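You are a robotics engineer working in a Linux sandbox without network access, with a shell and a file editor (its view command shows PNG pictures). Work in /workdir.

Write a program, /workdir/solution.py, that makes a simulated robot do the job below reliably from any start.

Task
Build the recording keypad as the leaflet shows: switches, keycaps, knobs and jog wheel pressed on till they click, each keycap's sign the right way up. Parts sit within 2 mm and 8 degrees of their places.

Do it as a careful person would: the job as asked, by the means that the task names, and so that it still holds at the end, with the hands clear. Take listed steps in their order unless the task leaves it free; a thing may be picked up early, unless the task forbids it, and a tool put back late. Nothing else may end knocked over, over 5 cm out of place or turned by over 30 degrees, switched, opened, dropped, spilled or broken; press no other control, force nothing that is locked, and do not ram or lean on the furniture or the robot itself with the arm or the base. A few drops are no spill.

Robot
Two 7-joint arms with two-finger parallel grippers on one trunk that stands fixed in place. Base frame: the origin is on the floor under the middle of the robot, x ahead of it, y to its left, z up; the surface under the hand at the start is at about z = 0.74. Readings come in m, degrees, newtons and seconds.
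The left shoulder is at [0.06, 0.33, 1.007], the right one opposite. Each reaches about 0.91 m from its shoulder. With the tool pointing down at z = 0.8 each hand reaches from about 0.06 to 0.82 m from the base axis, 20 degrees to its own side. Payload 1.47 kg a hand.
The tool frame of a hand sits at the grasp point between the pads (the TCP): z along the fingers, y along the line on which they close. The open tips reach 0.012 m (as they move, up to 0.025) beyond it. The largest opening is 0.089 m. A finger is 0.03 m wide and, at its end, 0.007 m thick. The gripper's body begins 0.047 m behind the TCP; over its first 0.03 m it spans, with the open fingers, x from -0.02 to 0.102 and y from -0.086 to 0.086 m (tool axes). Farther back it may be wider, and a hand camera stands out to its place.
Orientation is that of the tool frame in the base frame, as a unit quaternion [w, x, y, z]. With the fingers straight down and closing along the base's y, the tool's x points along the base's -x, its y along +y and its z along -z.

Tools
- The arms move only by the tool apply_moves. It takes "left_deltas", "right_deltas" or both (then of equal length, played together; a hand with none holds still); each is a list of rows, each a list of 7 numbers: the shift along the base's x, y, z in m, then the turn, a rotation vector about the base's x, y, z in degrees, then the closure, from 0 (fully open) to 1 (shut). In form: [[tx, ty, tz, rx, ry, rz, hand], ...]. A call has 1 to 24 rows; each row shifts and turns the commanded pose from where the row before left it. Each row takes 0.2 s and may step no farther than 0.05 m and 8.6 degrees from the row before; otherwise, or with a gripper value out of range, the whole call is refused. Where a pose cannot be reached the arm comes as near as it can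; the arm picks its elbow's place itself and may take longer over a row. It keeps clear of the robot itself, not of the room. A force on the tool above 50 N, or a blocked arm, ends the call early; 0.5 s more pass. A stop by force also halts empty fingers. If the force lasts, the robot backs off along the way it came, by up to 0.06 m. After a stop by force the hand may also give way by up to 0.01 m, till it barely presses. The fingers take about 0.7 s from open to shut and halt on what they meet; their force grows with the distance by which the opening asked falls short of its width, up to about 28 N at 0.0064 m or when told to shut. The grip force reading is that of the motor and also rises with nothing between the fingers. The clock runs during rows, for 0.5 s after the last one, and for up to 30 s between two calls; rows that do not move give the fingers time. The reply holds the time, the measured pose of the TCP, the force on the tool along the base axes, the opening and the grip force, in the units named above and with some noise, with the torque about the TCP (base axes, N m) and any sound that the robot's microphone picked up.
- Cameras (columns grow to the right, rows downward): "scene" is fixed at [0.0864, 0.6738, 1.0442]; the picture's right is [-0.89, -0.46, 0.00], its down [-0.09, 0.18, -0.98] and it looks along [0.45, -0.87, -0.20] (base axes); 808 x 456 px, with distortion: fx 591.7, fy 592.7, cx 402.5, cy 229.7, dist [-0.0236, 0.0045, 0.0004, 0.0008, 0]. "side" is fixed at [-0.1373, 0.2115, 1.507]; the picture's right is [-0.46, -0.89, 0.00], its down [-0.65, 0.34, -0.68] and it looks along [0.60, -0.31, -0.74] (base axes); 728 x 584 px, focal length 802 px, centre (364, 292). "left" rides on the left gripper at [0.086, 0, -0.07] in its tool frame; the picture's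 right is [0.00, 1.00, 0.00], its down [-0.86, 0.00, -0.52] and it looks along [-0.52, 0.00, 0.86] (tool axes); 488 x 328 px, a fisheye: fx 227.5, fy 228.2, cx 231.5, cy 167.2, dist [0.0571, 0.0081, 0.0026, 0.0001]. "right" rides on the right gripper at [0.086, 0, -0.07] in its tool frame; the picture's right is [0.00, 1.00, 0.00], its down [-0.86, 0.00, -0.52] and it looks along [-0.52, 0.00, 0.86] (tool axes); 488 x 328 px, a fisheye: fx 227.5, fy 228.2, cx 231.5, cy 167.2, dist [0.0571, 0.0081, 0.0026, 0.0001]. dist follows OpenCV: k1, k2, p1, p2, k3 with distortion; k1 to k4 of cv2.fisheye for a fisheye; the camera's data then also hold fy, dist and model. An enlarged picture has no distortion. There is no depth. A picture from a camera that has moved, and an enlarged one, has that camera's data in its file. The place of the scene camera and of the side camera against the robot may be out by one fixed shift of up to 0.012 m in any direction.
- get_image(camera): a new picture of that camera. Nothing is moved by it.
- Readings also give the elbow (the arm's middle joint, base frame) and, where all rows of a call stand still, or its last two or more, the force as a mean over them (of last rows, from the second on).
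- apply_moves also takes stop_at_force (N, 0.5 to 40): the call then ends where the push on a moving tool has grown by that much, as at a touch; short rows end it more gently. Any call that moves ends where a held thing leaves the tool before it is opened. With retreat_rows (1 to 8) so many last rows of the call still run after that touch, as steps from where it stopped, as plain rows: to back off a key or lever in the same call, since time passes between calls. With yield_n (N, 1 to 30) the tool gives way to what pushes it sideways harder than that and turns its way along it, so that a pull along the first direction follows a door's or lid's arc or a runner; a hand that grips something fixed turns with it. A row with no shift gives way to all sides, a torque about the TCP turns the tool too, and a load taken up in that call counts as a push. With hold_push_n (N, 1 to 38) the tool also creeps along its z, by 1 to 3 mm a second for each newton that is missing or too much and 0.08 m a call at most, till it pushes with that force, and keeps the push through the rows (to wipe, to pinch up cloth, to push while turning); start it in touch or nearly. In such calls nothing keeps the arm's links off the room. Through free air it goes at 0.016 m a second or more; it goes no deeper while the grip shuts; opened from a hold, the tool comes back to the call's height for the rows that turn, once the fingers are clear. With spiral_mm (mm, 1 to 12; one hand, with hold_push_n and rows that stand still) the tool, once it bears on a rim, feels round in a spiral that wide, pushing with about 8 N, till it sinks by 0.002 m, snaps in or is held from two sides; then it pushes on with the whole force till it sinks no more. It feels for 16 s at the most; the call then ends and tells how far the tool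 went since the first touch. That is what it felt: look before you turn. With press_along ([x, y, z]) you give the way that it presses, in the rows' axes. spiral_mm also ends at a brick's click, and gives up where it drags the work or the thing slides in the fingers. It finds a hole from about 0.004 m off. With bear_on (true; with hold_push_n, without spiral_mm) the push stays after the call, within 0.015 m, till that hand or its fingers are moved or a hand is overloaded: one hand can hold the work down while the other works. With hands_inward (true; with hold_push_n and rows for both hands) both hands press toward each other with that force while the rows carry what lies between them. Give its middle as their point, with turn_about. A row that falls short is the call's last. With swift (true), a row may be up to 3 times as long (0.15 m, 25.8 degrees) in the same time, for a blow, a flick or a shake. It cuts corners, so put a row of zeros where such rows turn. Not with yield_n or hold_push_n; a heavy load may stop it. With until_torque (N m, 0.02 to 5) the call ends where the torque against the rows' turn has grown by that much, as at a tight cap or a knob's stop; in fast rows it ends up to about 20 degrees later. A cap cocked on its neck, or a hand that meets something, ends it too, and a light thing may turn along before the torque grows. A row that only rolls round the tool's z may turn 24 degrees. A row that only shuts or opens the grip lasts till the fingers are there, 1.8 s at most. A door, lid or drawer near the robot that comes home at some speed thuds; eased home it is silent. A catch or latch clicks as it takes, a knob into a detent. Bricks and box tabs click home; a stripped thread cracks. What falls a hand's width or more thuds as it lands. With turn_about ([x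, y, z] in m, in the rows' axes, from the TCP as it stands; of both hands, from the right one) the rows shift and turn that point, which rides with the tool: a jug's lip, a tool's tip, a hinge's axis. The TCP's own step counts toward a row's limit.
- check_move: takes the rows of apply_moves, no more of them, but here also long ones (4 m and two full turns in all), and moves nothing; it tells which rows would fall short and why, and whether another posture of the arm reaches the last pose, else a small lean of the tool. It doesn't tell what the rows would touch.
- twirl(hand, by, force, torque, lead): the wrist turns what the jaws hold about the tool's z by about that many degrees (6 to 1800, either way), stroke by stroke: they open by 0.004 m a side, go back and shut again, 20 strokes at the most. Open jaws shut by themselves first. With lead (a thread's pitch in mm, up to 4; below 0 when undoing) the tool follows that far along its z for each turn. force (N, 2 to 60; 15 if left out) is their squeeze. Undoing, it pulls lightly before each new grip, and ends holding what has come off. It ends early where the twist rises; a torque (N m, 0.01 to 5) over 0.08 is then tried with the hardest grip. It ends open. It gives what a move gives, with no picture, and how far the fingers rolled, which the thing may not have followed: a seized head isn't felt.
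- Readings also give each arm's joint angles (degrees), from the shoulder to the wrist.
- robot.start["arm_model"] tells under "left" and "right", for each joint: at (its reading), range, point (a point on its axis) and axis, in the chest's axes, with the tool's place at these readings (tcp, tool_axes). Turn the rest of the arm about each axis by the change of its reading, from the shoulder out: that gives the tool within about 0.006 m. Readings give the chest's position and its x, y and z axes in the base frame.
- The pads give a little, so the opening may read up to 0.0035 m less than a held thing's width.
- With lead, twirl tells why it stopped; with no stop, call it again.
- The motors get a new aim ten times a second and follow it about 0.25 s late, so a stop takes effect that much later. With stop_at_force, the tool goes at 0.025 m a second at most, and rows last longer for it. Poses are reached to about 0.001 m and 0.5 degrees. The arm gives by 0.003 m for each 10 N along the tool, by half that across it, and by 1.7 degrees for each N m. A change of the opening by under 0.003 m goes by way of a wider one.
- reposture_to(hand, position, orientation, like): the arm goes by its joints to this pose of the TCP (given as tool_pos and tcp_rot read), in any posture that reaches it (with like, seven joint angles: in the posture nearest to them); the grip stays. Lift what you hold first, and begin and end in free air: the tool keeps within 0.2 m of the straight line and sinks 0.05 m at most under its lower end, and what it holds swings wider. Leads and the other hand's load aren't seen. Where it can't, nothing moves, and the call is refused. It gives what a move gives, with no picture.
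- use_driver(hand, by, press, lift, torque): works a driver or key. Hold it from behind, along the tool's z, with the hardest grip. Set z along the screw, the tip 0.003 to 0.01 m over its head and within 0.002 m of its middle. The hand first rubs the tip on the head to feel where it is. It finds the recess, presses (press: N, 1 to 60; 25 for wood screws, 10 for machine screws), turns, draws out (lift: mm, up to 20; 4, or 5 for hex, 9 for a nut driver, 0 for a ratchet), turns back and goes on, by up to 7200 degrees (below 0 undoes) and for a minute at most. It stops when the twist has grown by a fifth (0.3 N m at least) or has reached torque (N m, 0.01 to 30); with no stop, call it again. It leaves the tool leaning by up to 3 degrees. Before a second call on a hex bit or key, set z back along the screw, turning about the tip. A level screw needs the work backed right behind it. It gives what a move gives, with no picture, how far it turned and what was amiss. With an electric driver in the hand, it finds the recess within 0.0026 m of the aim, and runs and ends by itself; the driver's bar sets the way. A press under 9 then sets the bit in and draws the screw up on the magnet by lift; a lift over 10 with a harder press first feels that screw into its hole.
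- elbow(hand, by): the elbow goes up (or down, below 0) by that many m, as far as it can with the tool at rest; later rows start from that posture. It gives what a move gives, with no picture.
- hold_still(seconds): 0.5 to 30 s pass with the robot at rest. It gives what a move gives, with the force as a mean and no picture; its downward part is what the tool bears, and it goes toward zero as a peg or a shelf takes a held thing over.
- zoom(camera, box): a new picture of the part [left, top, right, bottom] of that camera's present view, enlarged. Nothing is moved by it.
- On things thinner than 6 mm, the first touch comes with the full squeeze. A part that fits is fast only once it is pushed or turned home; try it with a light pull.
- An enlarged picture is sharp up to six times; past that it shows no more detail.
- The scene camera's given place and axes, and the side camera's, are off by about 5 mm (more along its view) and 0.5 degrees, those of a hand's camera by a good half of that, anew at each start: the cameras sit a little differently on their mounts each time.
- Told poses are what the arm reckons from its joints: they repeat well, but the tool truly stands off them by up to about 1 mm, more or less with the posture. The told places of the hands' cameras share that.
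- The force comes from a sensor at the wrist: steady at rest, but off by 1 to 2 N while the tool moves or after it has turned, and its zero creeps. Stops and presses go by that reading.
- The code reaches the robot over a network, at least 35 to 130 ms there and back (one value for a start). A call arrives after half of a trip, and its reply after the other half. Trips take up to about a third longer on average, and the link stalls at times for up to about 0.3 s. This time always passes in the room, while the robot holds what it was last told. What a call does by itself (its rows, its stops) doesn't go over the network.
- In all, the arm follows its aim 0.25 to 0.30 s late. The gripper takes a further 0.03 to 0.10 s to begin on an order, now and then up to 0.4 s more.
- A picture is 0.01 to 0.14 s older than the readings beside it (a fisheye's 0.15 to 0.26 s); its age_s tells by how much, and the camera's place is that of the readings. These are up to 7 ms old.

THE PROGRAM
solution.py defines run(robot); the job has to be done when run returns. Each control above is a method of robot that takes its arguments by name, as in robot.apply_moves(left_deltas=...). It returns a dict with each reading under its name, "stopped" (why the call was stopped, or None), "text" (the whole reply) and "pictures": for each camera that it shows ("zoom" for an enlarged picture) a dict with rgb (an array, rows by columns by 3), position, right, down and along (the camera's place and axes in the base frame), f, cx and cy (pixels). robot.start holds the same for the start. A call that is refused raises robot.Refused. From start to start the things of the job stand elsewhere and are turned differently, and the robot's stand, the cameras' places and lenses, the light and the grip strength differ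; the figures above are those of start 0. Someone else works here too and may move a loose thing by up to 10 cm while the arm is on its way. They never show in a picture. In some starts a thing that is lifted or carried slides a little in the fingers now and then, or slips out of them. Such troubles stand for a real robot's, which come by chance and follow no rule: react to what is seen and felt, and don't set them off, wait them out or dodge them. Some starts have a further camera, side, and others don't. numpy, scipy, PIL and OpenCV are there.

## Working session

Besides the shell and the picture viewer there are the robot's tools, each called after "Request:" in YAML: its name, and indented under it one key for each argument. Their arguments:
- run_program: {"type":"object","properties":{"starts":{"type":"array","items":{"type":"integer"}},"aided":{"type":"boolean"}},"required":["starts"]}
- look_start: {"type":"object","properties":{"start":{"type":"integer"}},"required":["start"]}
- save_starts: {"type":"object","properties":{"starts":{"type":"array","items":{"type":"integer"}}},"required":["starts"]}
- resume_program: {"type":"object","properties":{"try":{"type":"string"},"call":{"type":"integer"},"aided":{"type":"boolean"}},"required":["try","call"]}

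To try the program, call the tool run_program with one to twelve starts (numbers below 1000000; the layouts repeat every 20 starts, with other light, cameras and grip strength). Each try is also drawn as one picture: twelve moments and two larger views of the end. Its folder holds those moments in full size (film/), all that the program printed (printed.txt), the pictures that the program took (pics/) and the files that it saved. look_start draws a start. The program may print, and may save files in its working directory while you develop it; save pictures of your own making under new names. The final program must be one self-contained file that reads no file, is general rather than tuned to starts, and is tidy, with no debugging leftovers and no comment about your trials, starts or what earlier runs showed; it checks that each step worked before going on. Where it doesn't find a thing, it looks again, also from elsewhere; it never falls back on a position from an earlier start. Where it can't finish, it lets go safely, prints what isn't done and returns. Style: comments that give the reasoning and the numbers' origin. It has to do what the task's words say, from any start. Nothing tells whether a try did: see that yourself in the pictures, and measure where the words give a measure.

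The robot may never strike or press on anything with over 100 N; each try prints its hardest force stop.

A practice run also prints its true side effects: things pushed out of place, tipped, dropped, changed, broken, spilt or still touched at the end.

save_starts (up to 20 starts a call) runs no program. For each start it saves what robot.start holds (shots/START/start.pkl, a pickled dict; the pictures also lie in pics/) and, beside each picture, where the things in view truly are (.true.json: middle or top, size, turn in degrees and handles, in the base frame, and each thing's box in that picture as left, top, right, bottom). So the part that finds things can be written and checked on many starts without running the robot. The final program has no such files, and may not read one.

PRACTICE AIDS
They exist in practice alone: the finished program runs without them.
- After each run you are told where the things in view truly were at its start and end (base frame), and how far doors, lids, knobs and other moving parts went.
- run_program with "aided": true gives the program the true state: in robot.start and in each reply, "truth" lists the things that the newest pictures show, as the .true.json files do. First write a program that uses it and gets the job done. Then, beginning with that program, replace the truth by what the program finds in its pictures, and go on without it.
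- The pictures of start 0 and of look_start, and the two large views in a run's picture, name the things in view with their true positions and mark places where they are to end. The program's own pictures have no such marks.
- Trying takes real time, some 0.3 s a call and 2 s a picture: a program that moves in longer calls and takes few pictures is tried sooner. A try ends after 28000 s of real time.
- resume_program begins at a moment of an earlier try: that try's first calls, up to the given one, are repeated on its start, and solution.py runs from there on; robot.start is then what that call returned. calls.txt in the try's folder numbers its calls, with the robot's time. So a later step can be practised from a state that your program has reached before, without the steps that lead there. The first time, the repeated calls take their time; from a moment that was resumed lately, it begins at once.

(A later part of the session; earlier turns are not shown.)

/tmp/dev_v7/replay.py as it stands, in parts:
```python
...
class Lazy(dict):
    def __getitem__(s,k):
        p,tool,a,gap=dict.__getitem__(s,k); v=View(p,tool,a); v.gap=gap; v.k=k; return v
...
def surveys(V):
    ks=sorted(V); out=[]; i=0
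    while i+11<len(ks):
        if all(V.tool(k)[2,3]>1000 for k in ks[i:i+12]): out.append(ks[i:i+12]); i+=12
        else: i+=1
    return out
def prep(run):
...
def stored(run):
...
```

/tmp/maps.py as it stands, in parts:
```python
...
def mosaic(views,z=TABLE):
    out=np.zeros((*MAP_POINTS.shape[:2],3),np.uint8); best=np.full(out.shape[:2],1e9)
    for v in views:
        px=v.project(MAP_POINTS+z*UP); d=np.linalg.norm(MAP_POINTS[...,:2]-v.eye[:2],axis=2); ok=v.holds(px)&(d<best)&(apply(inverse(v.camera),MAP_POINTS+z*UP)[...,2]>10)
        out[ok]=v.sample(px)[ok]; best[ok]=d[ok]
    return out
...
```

```bash
cd /workdir; cat dev/p3_arm.py dev/p5_plan.py; ls runs; ls data; du -sh runs data; df -h .
```

```text
from p1_geometry import *  # DEV

# ---------------------------------------------------------------------------
# The arms
# ---------------------------------------------------------------------------

FULL_GAP = 88.8
PAD_GIVE = 3.5                                  # the opening may read this much less than what it holds
SHOULDER = np.array([60.0, 330.0, 1007.0])      # the left one


def tool_pose(position, yaw, lean=0.0):
    """Fingers down, the camera on the side yaw; lean raises the camera by a turn about the closing axis."""
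    return pose(position, turn(0, 0, yaw) @ np.diag([1.0, -1.0, -1.0]) @ turn(0, lean, 0))


def tool_yaw(tool):
    return heading(tool[:3, 1]) + 90


def finger_length(gap):
    """How far the tips reach past the TCP: they swing on 55 mm links, from 12 (open) to 25 mm."""
    return 12 + np.sqrt(55 ** 2 - (gap / 2 - 8.9) ** 2) - np.sqrt(55 ** 2 - (FULL_GAP / 2 - 8.9) ** 2)


def fingers(gap):
    """The two fingers in the tool frame, drawn a little stout: pads 30 mm wide with a rib behind."""
    tip, shape = finger_length(gap), Shape()
    for side in (-1, 1):
        def slab(width, thickness, z):
            return rectangle(width, thickness, z) + [0, side * (gap + thickness) / 2, 0]
        shape += block('black', slab(31, 6.5, tip + 0.3), slab(31, 9, tip - 38), step=10)
        shape += block('black', slab(17, 12, tip - 7), slab(17, 30, tip - 60), step=10)
    return shape


def hand_points(gap):
    """Points over the hand's outside, in the tool frame, to test for room."""
    tip = finger_length(gap)
    half = np.concatenate([
        grid(np.linspace(-15, 15, 7), [gap / 2, gap / 2 + 6], [tip, tip - 20]),                 # pads
        grid([-15, 15], [gap / 8], [tip]),                                  # what their ends would close on
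        grid([-8, 8], [gap / 2 + 12], [tip - 8]), grid([-8, 8], [gap / 2 + 16], [tip - 25]),    # ribs
        grid([-13, 13], [gap / 2 + 28], [tip - 45]), grid([-20, 0, 20], [25, 45, gap / 2 + 48], [-47]),
        grid(np.linspace(-20, 107, 9), [8, 25], [-46]), grid([107], [8, 25], [-70, -95]),       # body, camera
        grid([-62], [8, 25], [-85, -110, -135]), grid([-45, 0, 45], [15, 50], [-85, -135, -185, -235])])
    return np.r_[half, half * [1, -1, 1]]


class Trouble(Exception):
    """A step did not go as planned."""


class Arm:
    def __init__(self, robot, side):
        self.robot, self.side = robot, side
        self.sign = 1 if side == 'left' else -1
        self.shoulder = SHOULDER * [1, self.sign, 1]
        self.closure = 0.0
        self.wood = None                    # the table's colour as this arm's camera renders it
        self.load = None                    # the Part that it holds, placed in the tool frame
        self.parked = self.calibrated = False
        self.clicks = 0                     # heard so far, less the pops of parts that came out again
        self.failures = []                  # poses that it did not reach, and how far round each counts
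        self.read(robot.start)
        self.lens = robot.start['pictures'][side]
        self.told_mount = inverse(self.tool) @ pose(np.multiply(self.lens['position'], 1e3),
                                                    self.axes_of(self.lens))
        self.mount = self.told_mount

    @staticmethod
    def axes_of(picture):
        axes = np.transpose([picture['right'], picture['down'], picture['along']])
        return Rotation.from_matrix(axes).as_matrix()

    def read(self, reply):
        w, x, y, z = reply[self.side + '_tcp_rot']
        self.tool = pose(np.multiply(reply[self.side + '_tool_pos'], 1e3),
                         Rotation.from_quat([x, y, z, w]).as_matrix())
        self.gap = reply[self.side + '_finger_gap'] * 1e3
        self.force = np.array(reply[self.side + '_ft_force'])
        self.joints = np.array(reply[self.side + '_joint angles'])
        sounds = ' '.join(line for line in reply['text'].splitlines() if line.startswith('heard'))
        self.clicks += sounds.count('snap') + sounds.count('click') - sounds.count('pop')
        self.stopped = reply['stopped']
        if self.load and self.gap < self.load.kind.width - PAD_GIVE - 1:
            self.load = None
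            raise Trouble('the part has slipped out of the fingers')

    @property
    def position(self):
        return self.tool[:3, 3]

    def twist(self, tool):
        """About what the last joint reads there: the camera's side against the line from the shoulder."""
        return wrap(tool_yaw(tool) - heading(tool[:3, 3] - self.shoulder))

    def within_reach(self, point, least=0, most=690):
        """The point, moved level along the line from the shoulder till it is between least and most from it."""
        outward = (point - self.shoulder) * [1, 1, 0]
        return point - outward + unit(outward) * np.clip(np.linalg.norm(outward), least, most)

    def effort(self, tool):
        """A small cost for the time it takes to get there, so that needless turns and changes of arm are left out."""
        return 1.5 if self.parked else abs(self.twist(tool) - self.twist(self.tool)) / 200

    def outside(self):
        """Points over the hand and its load, in the tool frame."""
        return np.r_[hand_points(self.gap), self.load.corners[::3] if self.load else np.zeros((0, 3))]

    def failures_at(self, tool):
        return sum(np.linalg.norm(tool[:3, 3] - other[:3, 3]) < radius
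                   and abs(wrap(tool_yaw(tool) - tool_yaw(other))) < radius + 10
                   for other, radius in self.failures)

    def command(self, control, **arguments):
        try:
            return control(**arguments)
        except self.robot.Refused as refusal:
            raise Trouble(str(refusal)) from refusal

    def play(self, rows, **options):
        """Run rows of shifts and turns with the present closure; False if they were stopped."""
        rows = [[*(float(v) / 1e3 for v in row[:3]), *map(float, row[3:]), self.closure] for row in rows]
        for first in range(0, len(rows), 24):
            self.read(self.command(self.robot.apply_moves, **{self.side + '_deltas': rows[first:first + 24]},
                                   **options))
            if self.stopped:
                return False
        return True

    def route(self, targets, step):
        """Poses from here on straight lines through the targets, at most step mm and 8 degrees apart."""
        poses, twist = [self.tool], self.sign * self.joints[6]
        for target in targets:
            here, shift = poses[-1], target[:3, 3] - poses[-1][:3, 3]
            # Of the two ways round, take the one that keeps the last joint off its stops.
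            yaw = (self.twist(target) - twist
                   + wrap(heading(target[:3, 3] - self.shoulder) - heading(here[:3, 3] - self.shoulder)))
            direct = wrap(tool_yaw(target) - tool_yaw(here))
            yaw = direct if np.linalg.norm(shift[:2]) < 60 and abs(direct) < 30 else yaw + wrap(direct - yaw)
            twist += yaw - wrap(heading(target[:3, 3] - self.shoulder) - heading(here[:3, 3] - self.shoulder))
            tilt = rotation_vector(here[:3, :3].T @ turn(0, 0, -yaw) @ target[:3, :3])
            count = int(np.ceil(max(np.linalg.norm(shift) / step, np.hypot(yaw, np.linalg.norm(tilt)) / 8, 1)))
            poses += [pose(here[:3, 3] + share * shift, turn(0, 0, share * yaw) @ here[:3, :3] @ turn(share * tilt))
                      for share in np.arange(1, count + 1) / count]
        return poses

    def move(self, *targets, step=45.0, **options):
        poses = self.route(targets, step)
        rows = np.array([[*(b - a)[:3, 3], *rotation_vector(b[:3, :3] @ a[:3, :3].T)]
                         for a, b in zip(poses, poses[1:])])
        # The wrist sticks at turns of under a degree, and then they only throw the tip aside.
        rows[:, 3:] *= np.linalg.norm(rows[:, 3:], axis=1).sum() > 0.8
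        return self.play(rows, **options)

    def go(self, *targets, step=45.0):
        """A move through free air, which has to arrive."""
        if not self.move(*targets, step=step):
            raise Trouble(self.stopped)
        if np.linalg.norm(self.position - targets[-1][:3, 3]) > 4:
            self.failures.append((pose((*targets[-1][:2, 3], 780), targets[-1][:3, :3]), 40))
            raise Trouble('the arm fell short')

    def descend(self, target):
        """Go down to target slowly enough to stop at a touch. One before the end means that something is amiss."""
        for _ in range(2):          # a stretched arm may lag, and gets a second go
            untouched = self.move(target, step=5, stop_at_force=4)
            if self.position[2] < target[2, 3] + 1.6:
                return
            if not untouched:
                break
        self.failures.append((target, 5))
        raise Trouble('the hand met something on its way down')

    def aim(self, point, place, heights):
        """Bring a point in the tool frame over place, on the way down through the heights above it.

        The joints' friction leaves the hand up to 1 mm aside, by the way that it last
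        went. So the error is taken out while it sinks, as it will when it presses.
        """
        for height in heights:
            shift = place + height * UP - apply(self.tool, point)
            if height < heights[0] and np.linalg.norm(shift[:2]) < 0.25:
                break
            unloaded = self.force[2]
            if not self.play([[*shift * [0.8, 0.8, 1], 0, 0, 0]]) or self.force[2] > unloaded + 5:
                raise Trouble('something is in the way over the slot')

    def set_gap(self, gap):
        self.closure = float(np.clip(1 - gap / FULL_GAP, 0, 1))

    def grip(self, gap):
        self.set_gap(gap)
        self.play([np.zeros(6)])

    def reposture(self, target):
        """Go to target with the elbow straight up."""
        x, y, z, w = Rotation.from_matrix(target[:3, :3]).as_quat()
        like = [-self.sign * heading(target[:3, 3] - self.shoulder), 0, 0, 120, 0, 60,
                self.sign * self.twist(target)]
        try:
            self.read(self.robot.reposture_to(hand=self.side, position=(target[:3, 3] / 1e3).tolist(),
                                              orientation=[float(v) for v in (w, x, y, z)],
                                              like=[float(v) for v in like]))
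        except self.robot.Refused:
            self.move(target)

    def zoom(self, box):
        reply = self.command(self.robot.zoom, camera=self.side, box=[int(round(b)) for b in box])
        picture = reply['pictures']['zoom']
        # The picture's axes are told more finely than the tool's quaternion.
        return View(picture, pose(self.position, self.axes_of(picture) @ self.told_mount[:3, :3].T), self)

    def look(self, centre, radius):
        """An enlarged picture of the ball of this radius round centre."""
        ball = centre + radius * np.r_[np.eye(3), -np.eye(3)] @ (self.tool @ self.mount)[:3, :3].T
        local = apply(inverse(self.tool @ self.mount), ball)
        angle = np.arctan2(np.hypot(local[:, 0], local[:, 1]), local[:, 2])
        bent = angle * np.polyval([*self.lens['dist'][::-1], 1], angle ** 2)      # cv2.fisheye's model
        pixels = (unit(local[:, :2]) * bent[:, None] * [self.lens['f'], self.lens['fy']]
                  + [self.lens['cx'], self.lens['cy']])
        size = np.array(self.lens['rgb'].shape[1::-1])
        return self.zoom(np.r_[pixels.min(0).clip(0, size - 40), pixels.max(0).clip(40, size)])
from p3_arm import *  # DEV
from p4_table import *  # DEV

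# ---------------------------------------------------------------------------
# Choosing how to move a part
# ---------------------------------------------------------------------------

SLACK = 7                       # the jaws open this much wider than the part that they go for
WRIST = 270                     # from the TCP back to the wrist's axis
LEAN_LOW, LEAN_HIGH = -34, 62   # beyond these the camera or the wrist would touch the table
EASY = 5                        # a plan that costs more is weighed against moving the part first
HEMMED_IN = 45                  # a plan that costs more has several points of the hand inside something


def opening_for(part):
    return part.kind.diagonal + 4 if part.propped else part.kind.width + SLACK


def lean_of(tool):
    return np.degrees(np.arctan2(tool[2, 0], -tool[2, 2]))


class Plan:
    """An arm takes the part at the tool pose pick and brings it to the frame goal.

    held is the part's frame in the tool frame; seating tells if goal is its slot.
    """

    def __init__(self, cost, arm=None, pick=None, held=None, goal=None, seating=False):
        self.cost, self.arm, self.pick = cost, arm, pick
        self.held, self.goal, self.seating = held, goal, seating

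    def __lt__(self, other):
        return self.cost < other.cost


class Planner:
    """Weighs the ways to bring one part to its slot, or a move nearer to it."""

    def __init__(self, table, arms, part, slot=None):
        self.table, self.arms, self.kind, self.slot = table, arms, part.kind, slot
        self.propped, self.hand = part.propped, hand_points(opening_for(part))
        self.around = self.with_margins(table.heights(without=part))
        self.beside_case = self.with_margins(table.heights(without=part, case=False))
        self.spots = self.free_spots(part)
        self.known_strains, self.known_holds = {}, {}

    @staticmethod
    def with_margins(heights):
        """The map as it is, and with everything on it 2.5 and 5 mm wider all round."""
        return np.array([ndimage.maximum_filter(heights, size) for size in (1, 3, 5)])

    def free_spots(self, part):
        """Where the part is, and the middles of the widest bare patches that both arms reach."""
        room = ndimage.distance_transform_edt(self.table.bare & (self.around[0] < TABLE + 1)) * CELL
        x, y = MAP_POINTS[..., 0], MAP_POINTS[..., 1]
        from_far_shoulder = np.hypot(x - SHOULDER[0], abs(y) + SHOULDER[1])
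        spots = [part.middle] * bool(part.corners[:, 2].min() < TABLE + 2 and not part.propped)
        for limit in 680, 800:
            handy = (300 < x) & (x < 600) & (from_far_shoulder < limit)
            spots += list(peaks(room * handy, 25, 0.5 * self.kind.width + 22)[:5])
        return spots

    def strain(self, arm, tool, heights):
        """What speaks against a pose: the end of the reach, the wrist's stops, things in the way."""
        key = arm.side, tool.round(1).tobytes(), heights is self.around
        if key not in self.known_strains:
            ends = apply(tool, [[0, 0, 0], [0, 0, -WRIST]])
            reach, wrist = np.linalg.norm((ends - arm.shoulder)[:, :2], axis=1)
            twist = abs(arm.twist(tool))
            # The wrist works from 235 to 720 mm from the shoulder, from x = 230 before the trunk and the other
            # arm, and its last joint to 175 degrees. A far lean passes a singularity unless it is sideways.
            excess = [(wrist - 675) / 10, (270 - wrist) / 12, (260 - ends[1, 0]) / 15, (twist - 130) / 8]
            if abs(lean_of(tool)) > 18:
                excess += [(reach - 620) / 20, (380 - reach) / 20, (twist - 100) / 5, (55 - twist) / 8]
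            points = apply(tool, self.hand)
            rows, columns = cells(points)
            hits = np.sum(heights[:, rows, columns] > np.maximum(points[:, 2], TABLE + 1), axis=1)
            self.known_strains[key] = (np.sum(np.clip(excess, 0, None) ** 2) + 25 * arm.failures_at(tool)
                                       + ((hits > 0) + 0.1 * hits) @ [25, 5, 1])
        return self.known_strains[key]

    def cheapest(self, frame, holds, goals, seating=False, then=None):
        """The best Plan over the arms, holds and goals; then(goal) is the cost still to come."""
        best = Plan(np.inf)
        to_come = [then(goal) if then else 0 for goal in goals]
        for arm, held in itertools.product(self.arms, holds):
            tool = inverse(held)
            pick = frame @ tool
            aside, _, depth = apply(held, self.kind.middle)
            flat_on_pads = np.linalg.norm(held[1, :2], np.inf if self.kind.period else 2)
            insecure = (abs(aside) / 20 + max(0, depth - finger_length(self.kind.width) + 2) / 5
                        + 30 * (1 - flat_on_pads))
            start = self.strain(arm, pick, self.around) + arm.effort(pick) + insecure
            for goal, later in zip(goals, to_come):
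                put = goal @ tool
                # Keys stand 25 mm apart in their rows, so the fingers only fit between the rows.
                cramped = seating and self.kind.period and abs(put[:3, 1] @ self.table.case[:3, 1]) < 0.9
                if start + later < best.cost and not cramped:
                    cost = (start + later + self.strain(arm, put, self.beside_case if seating else self.around)
                            + abs(arm.twist(put) - arm.twist(pick)) / 200
                            + np.linalg.norm((put - pick)[:2, 3]) / 1000)
                    best = min(best, Plan(cost, arm, pick, held, goal, seating))
        return best

    def hold_step(self, frame):
        """The turn from one way of holding the part to the next. On its side, only two faces stand upright."""
        if self.propped:
            return 20
        return 180 if UPRIGHT < tilt_of(frame) < 180 - UPRIGHT else 90 if self.kind.period else 30

    def top_holds(self, frame, offsets=(0,), rises=(0,)):
        """The ways to hold the part from straight above: so many mm from the pads' middle, and less deep."""
        kind, middle = self.kind, apply(frame, self.kind.middle)
        floor = lowest(frame, kind.body.corners)
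        tips = floor + kind.hold if tilt_of(frame) < UPRIGHT else max(floor + 2, middle[2] - 5)
        tcp = (*middle[:2], tips + finger_length(kind.width))
        return [pose((offset, 0, rise)) @ inverse(tool_pose(tcp, heading(frame[:3, 1]) + 90 + yaw)) @ frame
                for yaw, offset, rise in grid(range(0, 360, self.hold_step(frame)), offsets, rises)
                if tips + rise < max(middle[2] + 1.5, tips + 1)]

    def leaning_hold(self, tilt, swing, yaw, lean):
        """The deepest hold at this lean that keeps the pads' corners off the floor at both ends."""
        kind, key = self.kind, (tilt, swing, yaw, lean)
        if key not in self.known_holds:
            ends = [kind.resting((0, 0), 0, 0, angle) for angle in (tilt, tilt - swing)]
            rotation = tool_pose((0, 0, 0), yaw, lean)[:3, :3].T @ ends[0][:3, :3]
            corners = grid([-15, 15], [0], [finger_length(kind.width)])
            fall = 0 if kind is SWITCH else 2       # only a switch topples if it is let fall a little
            for depth, aside in grid(np.arange(-4, 12, 0.5), sorted(np.arange(-10, 10.1, 0.5), key=abs)):
                held = pose((aside, 0, corners[0, 2] + depth), rotation) @ pose(-kind.middle)
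                before, after = (lowest(end @ inverse(held), corners) for end in ends)
                if min(before, after + fall) > 0.7:
                    break
            self.known_holds[key] = held
        return self.known_holds[key]

    def righting(self, frame, spots):
        """Turn a fallen part toward upright: take it leaning one way, put it down leaning the other."""
        tilt = round(tilt_of(frame))
        next_rest = min(rest for rest in self.kind.tilts if rest > tilt - 102 and rest != 41)
        swing = min(tilt - next_rest, LEAN_HIGH - LEAN_LOW)
        low = max(LEAN_LOW, -swing / 2)
        holds = [self.leaning_hold(tilt, swing, 0, low), self.leaning_hold(tilt, swing, 180, low + swing)]
        goals = [self.kind.resting(spot, TABLE, yaw, tilt - swing)
                 for spot in spots for yaw in range(0, 360, 20)]
        # Upside down, it can be turned over toward any side.
        return min(self.cheapest(frame @ spin, holds, goals) for spin in spins(90 if tilt > 180 - UPRIGHT else 360))

    def direct(self, frame, spots):
        if tilt_of(frame) > UPRIGHT:
            return self.righting(frame, spots)
        # The pads are 30 mm wide, so they keep 3 mm farther from a keycap that is already on.
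        x, y = self.slot.frame[:2, 3]
        aside = sum(3 * np.sign(other.frame[0, 3] - x) for other in self.table.slots
                    if other.filled and other.kind.sign and near(other.frame[:3, 3], [(x, y, 0)], 30))
        holds = [held @ pose((aside, 0, 0)) for held in self.top_holds(frame)]
        goals = [self.table.case @ self.slot.frame @ spin for spin in spins(self.kind.period or 30)]
        return self.cheapest(frame, holds, goals, seating=True)

    def placings(self, frame, step):
        """The part, tilted as in frame, on each free spot and turned there in steps of so many degrees."""
        x, y, _ = apply(frame, self.kind.middle)
        centred = pose((-x, -y, TABLE - lowest(frame, self.kind.body.corners))) @ frame
        return [pose((*spot[:2], 0)) @ spin @ centred for spot in self.spots for spin in spins(step)]

    def best(self, frame):
        """Straight on if that is easy; else it may be better to put the part elsewhere first."""
        # Held off the pads' middle or by its top, a part can be taken from beside a wall or a key.
        holds, tilt = self.top_holds(frame, offsets=(0, -6, 6, -11, 11), rises=(0, 2, 4, 6)), tilt_of(frame)
        if self.propped:
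            # Wedged askew in a hole, it would take the tray or the case along. So its first
            # move is only up by the hole's depth, and toward upright by up to 30 degrees.
            eased = self.kind.retilted(frame, max(0, tilt - 30) if tilt < 45 else tilt)
            return self.cheapest(frame, holds, [raised(eased, SWITCH.stroke)])
        plan = self.direct(frame, self.spots)
        if plan.cost < EASY:
            return plan
        # Leaning by 15 degrees, the hand reaches 70 mm farther.
        holds += [self.leaning_hold(round(tilt), 0, yaw, 15) for yaw in range(0, 360, self.hold_step(frame))]
        goals = self.placings(frame, 45 if self.kind.period or tilt > UPRIGHT else 90)
        return min(plan, self.cheapest(frame, holds, goals, then=lambda goal: (
            3 + self.direct(goal, [apply(goal, self.kind.middle)]).cost)))
002_start0
003_start0
004_start0
005_start0
006_start0
007_start20
008_start2
008_start20
008_start8
009_start8
010_start2
011_start2
011_start8
012_start0
012_start1
012_start20
012_start3
012_start4
012_start5
013_start10
013_start11
013_start12
013_start13
013_start14
013_start15
013_start16
013_start17
013_start18
013_start6
013_start7
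013_start9
014_start19
014_start36
015_start10
015_start11
015_start12
015_start13
015_start14
015_start16
015_start18
015_start22
015_start28
015_start36
016_start41
016_start43
016_start44
016_start45
016_start47
016_start49
017_start100
017_start101
017_start102
017_start103
017_start104
017_start105
017_start106
017_start107
017_start108
017_start109
017_start115
017_start117
018_start41
018_start43
018_start44
018_start45
018_start47
018_start49
019_start47
020_start210
020_start211
020_start212
020_start213
020_start214
020_start216
020_start218
020_start219
020_start220
020_start221
020_start222
020_start223
021_start47
022_start224
022_start225
022_start226
022_start227
022_start228
022_start229
022_start231
022_start235
022_start237
022_start240
022_start251
022_start260
011_start8.pkl
012_start0.pkl
012_start1.pkl
012_start20.pkl
012_start3.pkl
012_start4.pkl
012_start5.pkl
013_start10.pkl
013_start11.pkl
013_start12.pkl
013_start13.pkl
013_start14.pkl
013_start15.pkl
013_start16.pkl
013_start17.pkl
013_start18.pkl
013_start6.pkl
013_start7.pkl
013_start9.pkl
knobs.pkl
round_inspects.pk
14G	runs
476M	data
Filesystem      Size  Used Avail Use% Mounted on
/dev/vda        252G   17G   65G  21% /
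```

```bash
cd /workdir; timeout 300 python3 /tmp/maps.py 022_start260:0 022_start260:1 022_start237:0; ls runs/022_start260 runs/022_start260/film; ls shots | head -50
```

```text
runs/022_start260:
calls.txt
film
film.png
log.pkl
notes.txt
pics
printed.txt
solution.py

runs/022_start260/film:
00_0s.png
01_24s.png
02_58s.png
03_120s.png
04_150s.png
05_191s.png
06_254s.png
07_313s.png
08_386s.png
09_489s.png
10_649s.png
11_797s.png
0
1
10
11
12
13
14
15
16
17
18
19
2
3
4
5
6
7
8
9
```

View /workdir/view/v.png

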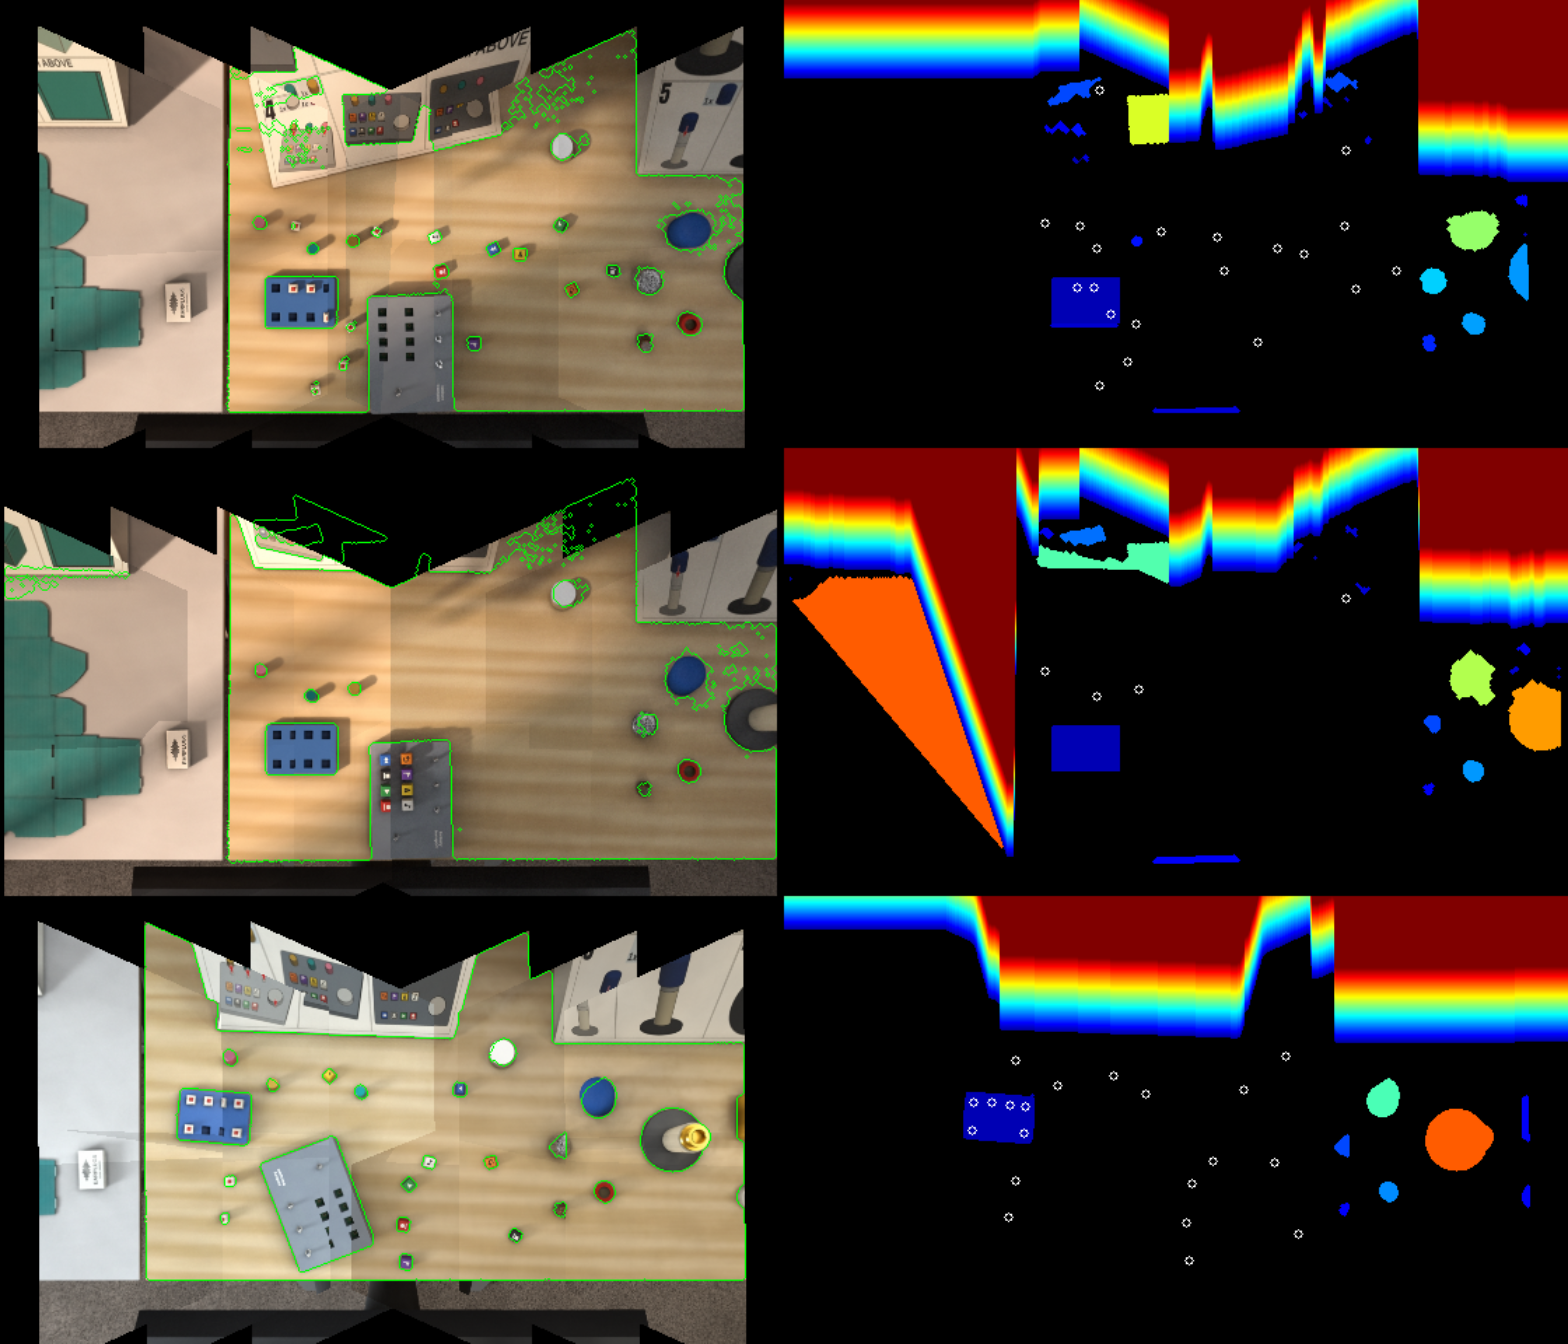

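```bash
cd /workdir; cat > /tmp/store.py <<'EOF'
"""store first-survey (and later) views of each logged run compactly"""
import sys,os; sys.path.insert(0,'/workdir/dev')
from replay import *
for run in sys.argv[1:]:
    out=f'/workdir/data/{run}.pkl'
    if os.path.exists(out) or not os.path.exists(f'/workdir/runs/{run}/log.pkl'): continue
    try:
        d,arms,V=prep(run)
    except Exception as e:
        print(run,'skip',e); continue
    S=[]
    for ks in surveys(V)[:4]:
        S.append([(dict.__getitem__(V,k)[0],dict.__getitem__(V,k)[1],dict.__getitem__(V,k)[2].side) for k in ks])
    pickle.dump({'S':S,'mount':{s:a.mount for s,a in arms.items()}},open(out,'wb'))
    print(run,len(S),flush=True)
    del d,V,S
EOF
timeout 550 python3 /tmp/store.py $(cd runs; ls -d 015_* 016_* 017_* 022_*); cat dev/dbg.py | head -45
```

```text
015_start10 1
015_start11 1
015_start12 4
015_start13 2
015_start14 1
015_start16 1
015_start18 1
015_start22 1
015_start28 1
015_start36 2
016_start41 4
016_start43 3
016_start44 4
016_start45 4
016_start47 4
016_start49 4
017_start100 4
017_start101 1
017_start102 1
017_start103 2
017_start104 1
017_start105 2
017_start106 1
017_start107 3
017_start108 3
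017_start109 1
017_start115 3
017_start117 2
022_start224 2
022_start225 2
022_start226 2
022_start227 1
022_start228 1
022_start229 2
022_start231 1
022_start235 2
022_start237 3
022_start240 2
022_start251 1
022_start260 3
import sys,pickle,numpy as np,cv2
sys.path.insert(0,'/workdir/dev')
from mont import mont
import p1_geometry as G
CAM_AXES = np.array([[0, 1, 0], [-0.8559, 0, -0.5171], [-0.5171, 0, 0.8559]]).T
class FakeArm:
    def __init__(s): s.mount=G.pose([86,0,-70],G.Rotation.from_matrix(CAM_AXES).as_matrix()); s.nominal=s.mount.copy()
def view_of(l,arm,cls=None):
    p=l['pic']; A=G.Rotation.from_matrix(np.array([p['right'],p['down'],p['along']]).T).as_matrix()
    pos=l['pos'] if 'pos' in l else np.array(l['p'])*1e3
    v=(cls or G.View)(p,G.pose(pos,A@arm.nominal[:3,:3].T),arm); v.gap=l.get('gap'); v.tag=l.get('tag'); return v
def draw(v,shapes,scale=1,cover=None,crop=None,gain=1.0,cols=((0,255,255),(255,255,0),(255,0,255),(0,255,0))):
    im=np.clip(v.rgb[...,::-1]*float(gain),0,255).astype(np.uint8); o=np.zeros(2)
    if crop is not None:
        c=v.project(np.array(crop[0],float)); r=crop[1]*v.pixels_per_mm(np.array(crop[0],float)); n=crop[2]
        scale=n/(2*r); o=c-r
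        im=cv2.warpAffine(im,np.array([[scale,0,-o[0]*scale],[0,scale,-o[1]*scale]]),(n,n),flags=cv2.INTER_CUBIC)
    else: im=cv2.warpAffine(im,np.array([[scale,0,0],[0,scale,0.]]),(int(488*scale),)*2,flags=cv2.INTER_CUBIC)
    im=np.ascontiguousarray(im)
    for s,c in zip(shapes,list(cols)*20):
        P,D=s.visible_edges(v.eye,cover)
        for u in (v.project(P)-o)*scale:
            if abs(u).max()<3000: cv2.circle(im,(int(u[0]*16),int(u[1]*16)),12,c,-1,cv2.LINE_AA,4)
    return im
HE={(20,'left'):([.65,-3.44,1.28],[.06,.03,-.57]),(20,'right'):([-3.83,.57,2.48],[.08,-.07,-.22]),(2,'left'):([-5.97,-1.63,8.14],[.11,.3,-.03]),(2,'right'):([-1.26,-1.62,3.76],[-.05,.15,.05]),(8,'left'):([-1.23,-2.94,-.13],[-.28,-.11,.04]),(8,'right'):([3.63,1.94,-4.89],[.23,.01,.12])}
def arm_for(st,side):
    arm=FakeArm(); t,r=HE[st,side]; arm.mount=G.pose(arm.nominal[:3,3]+t,arm.nominal[:3,:3]@G.turn(r)); return arm
np.set_printoptions(suppress=True,precision=2,linewidth=200)
import p3_arm as A3
class Stub:
    def __init__(s,start): s.start=start
def load(run,cls=None,mod=None):
    """views of a recorded run: list of View with .tag .gap .k (call index)"""
    d=pickle.load(open(f'/workdir/runs/{run}/log.pkl','rb')); M=mod or A3
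    arms={s:M.Arm(Stub(d['start']),s) for s in ('left','right')}; V=[]
    for k,c in enumerate(d['log']):
        if c['name']=='zoom':
            a=arms[c['args']['camera']]; p=c['reply']['pictures']['zoom']
            v=(cls or M.View)(p,G.pose(a.position,a.axes_of(p)@a.told_mount[:3,:3].T),a); v.tag=c['tag']; v.gap=a.gap; v.k=k; V.append(v)
        elif 'left_tool_pos' in c['reply']:
            for a in arms.values(): a.read(c['reply'])
    return d,arms,V
```

```bash
cd /workdir; cat > /tmp/mos.py <<'EOF'
import sys; sys.path.insert(0,'/workdir/dev'); sys.path.insert(0,'/tmp')
from maps import *
runs=sys.argv[1:]
ims=[]
for a in runs:
    r,_,i=a.partition(':')
    m=mosaic(stored(r)[int(i or 0)])[::-1,::-1,::-1].copy()
    for x in range(200,950,100): m[len(MAP_X)-1-int((x-150)/CELL),::6]=(0,0,255)
    for y in range(-600,700,200): m[::6,len(MAP_Y)-1-int((y+700)/CELL)]=(0,0,255)
    cv2.putText(m,a[4:],(5,15),0,0.5,(0,255,255),1); ims.append(m[:300])
while len(ims)%3: ims.append(ims[0]*0)
cv2.imwrite('/workdir/view/v.png',np.vstack([np.hstack(ims[i:i+3]) for i in range(0,len(ims),3)]))
EOF
timeout 300 python3 /tmp/mos.py 012_start0 012_start1 017_start102 012_start3 012_start4 012_start5 013_start6 013_start7 017_start108 013_start9 013_start10 013_start11; cp view/v.png view/v1.png;  timeout 300 python3 /tmp/mos.py 013_start12 013_start13 013_start14 013_start15 013_start16 013_start17 013_start18 022_start240 022_start260 012_start20 017_start100 022_start231
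```

```text
(no output)
```

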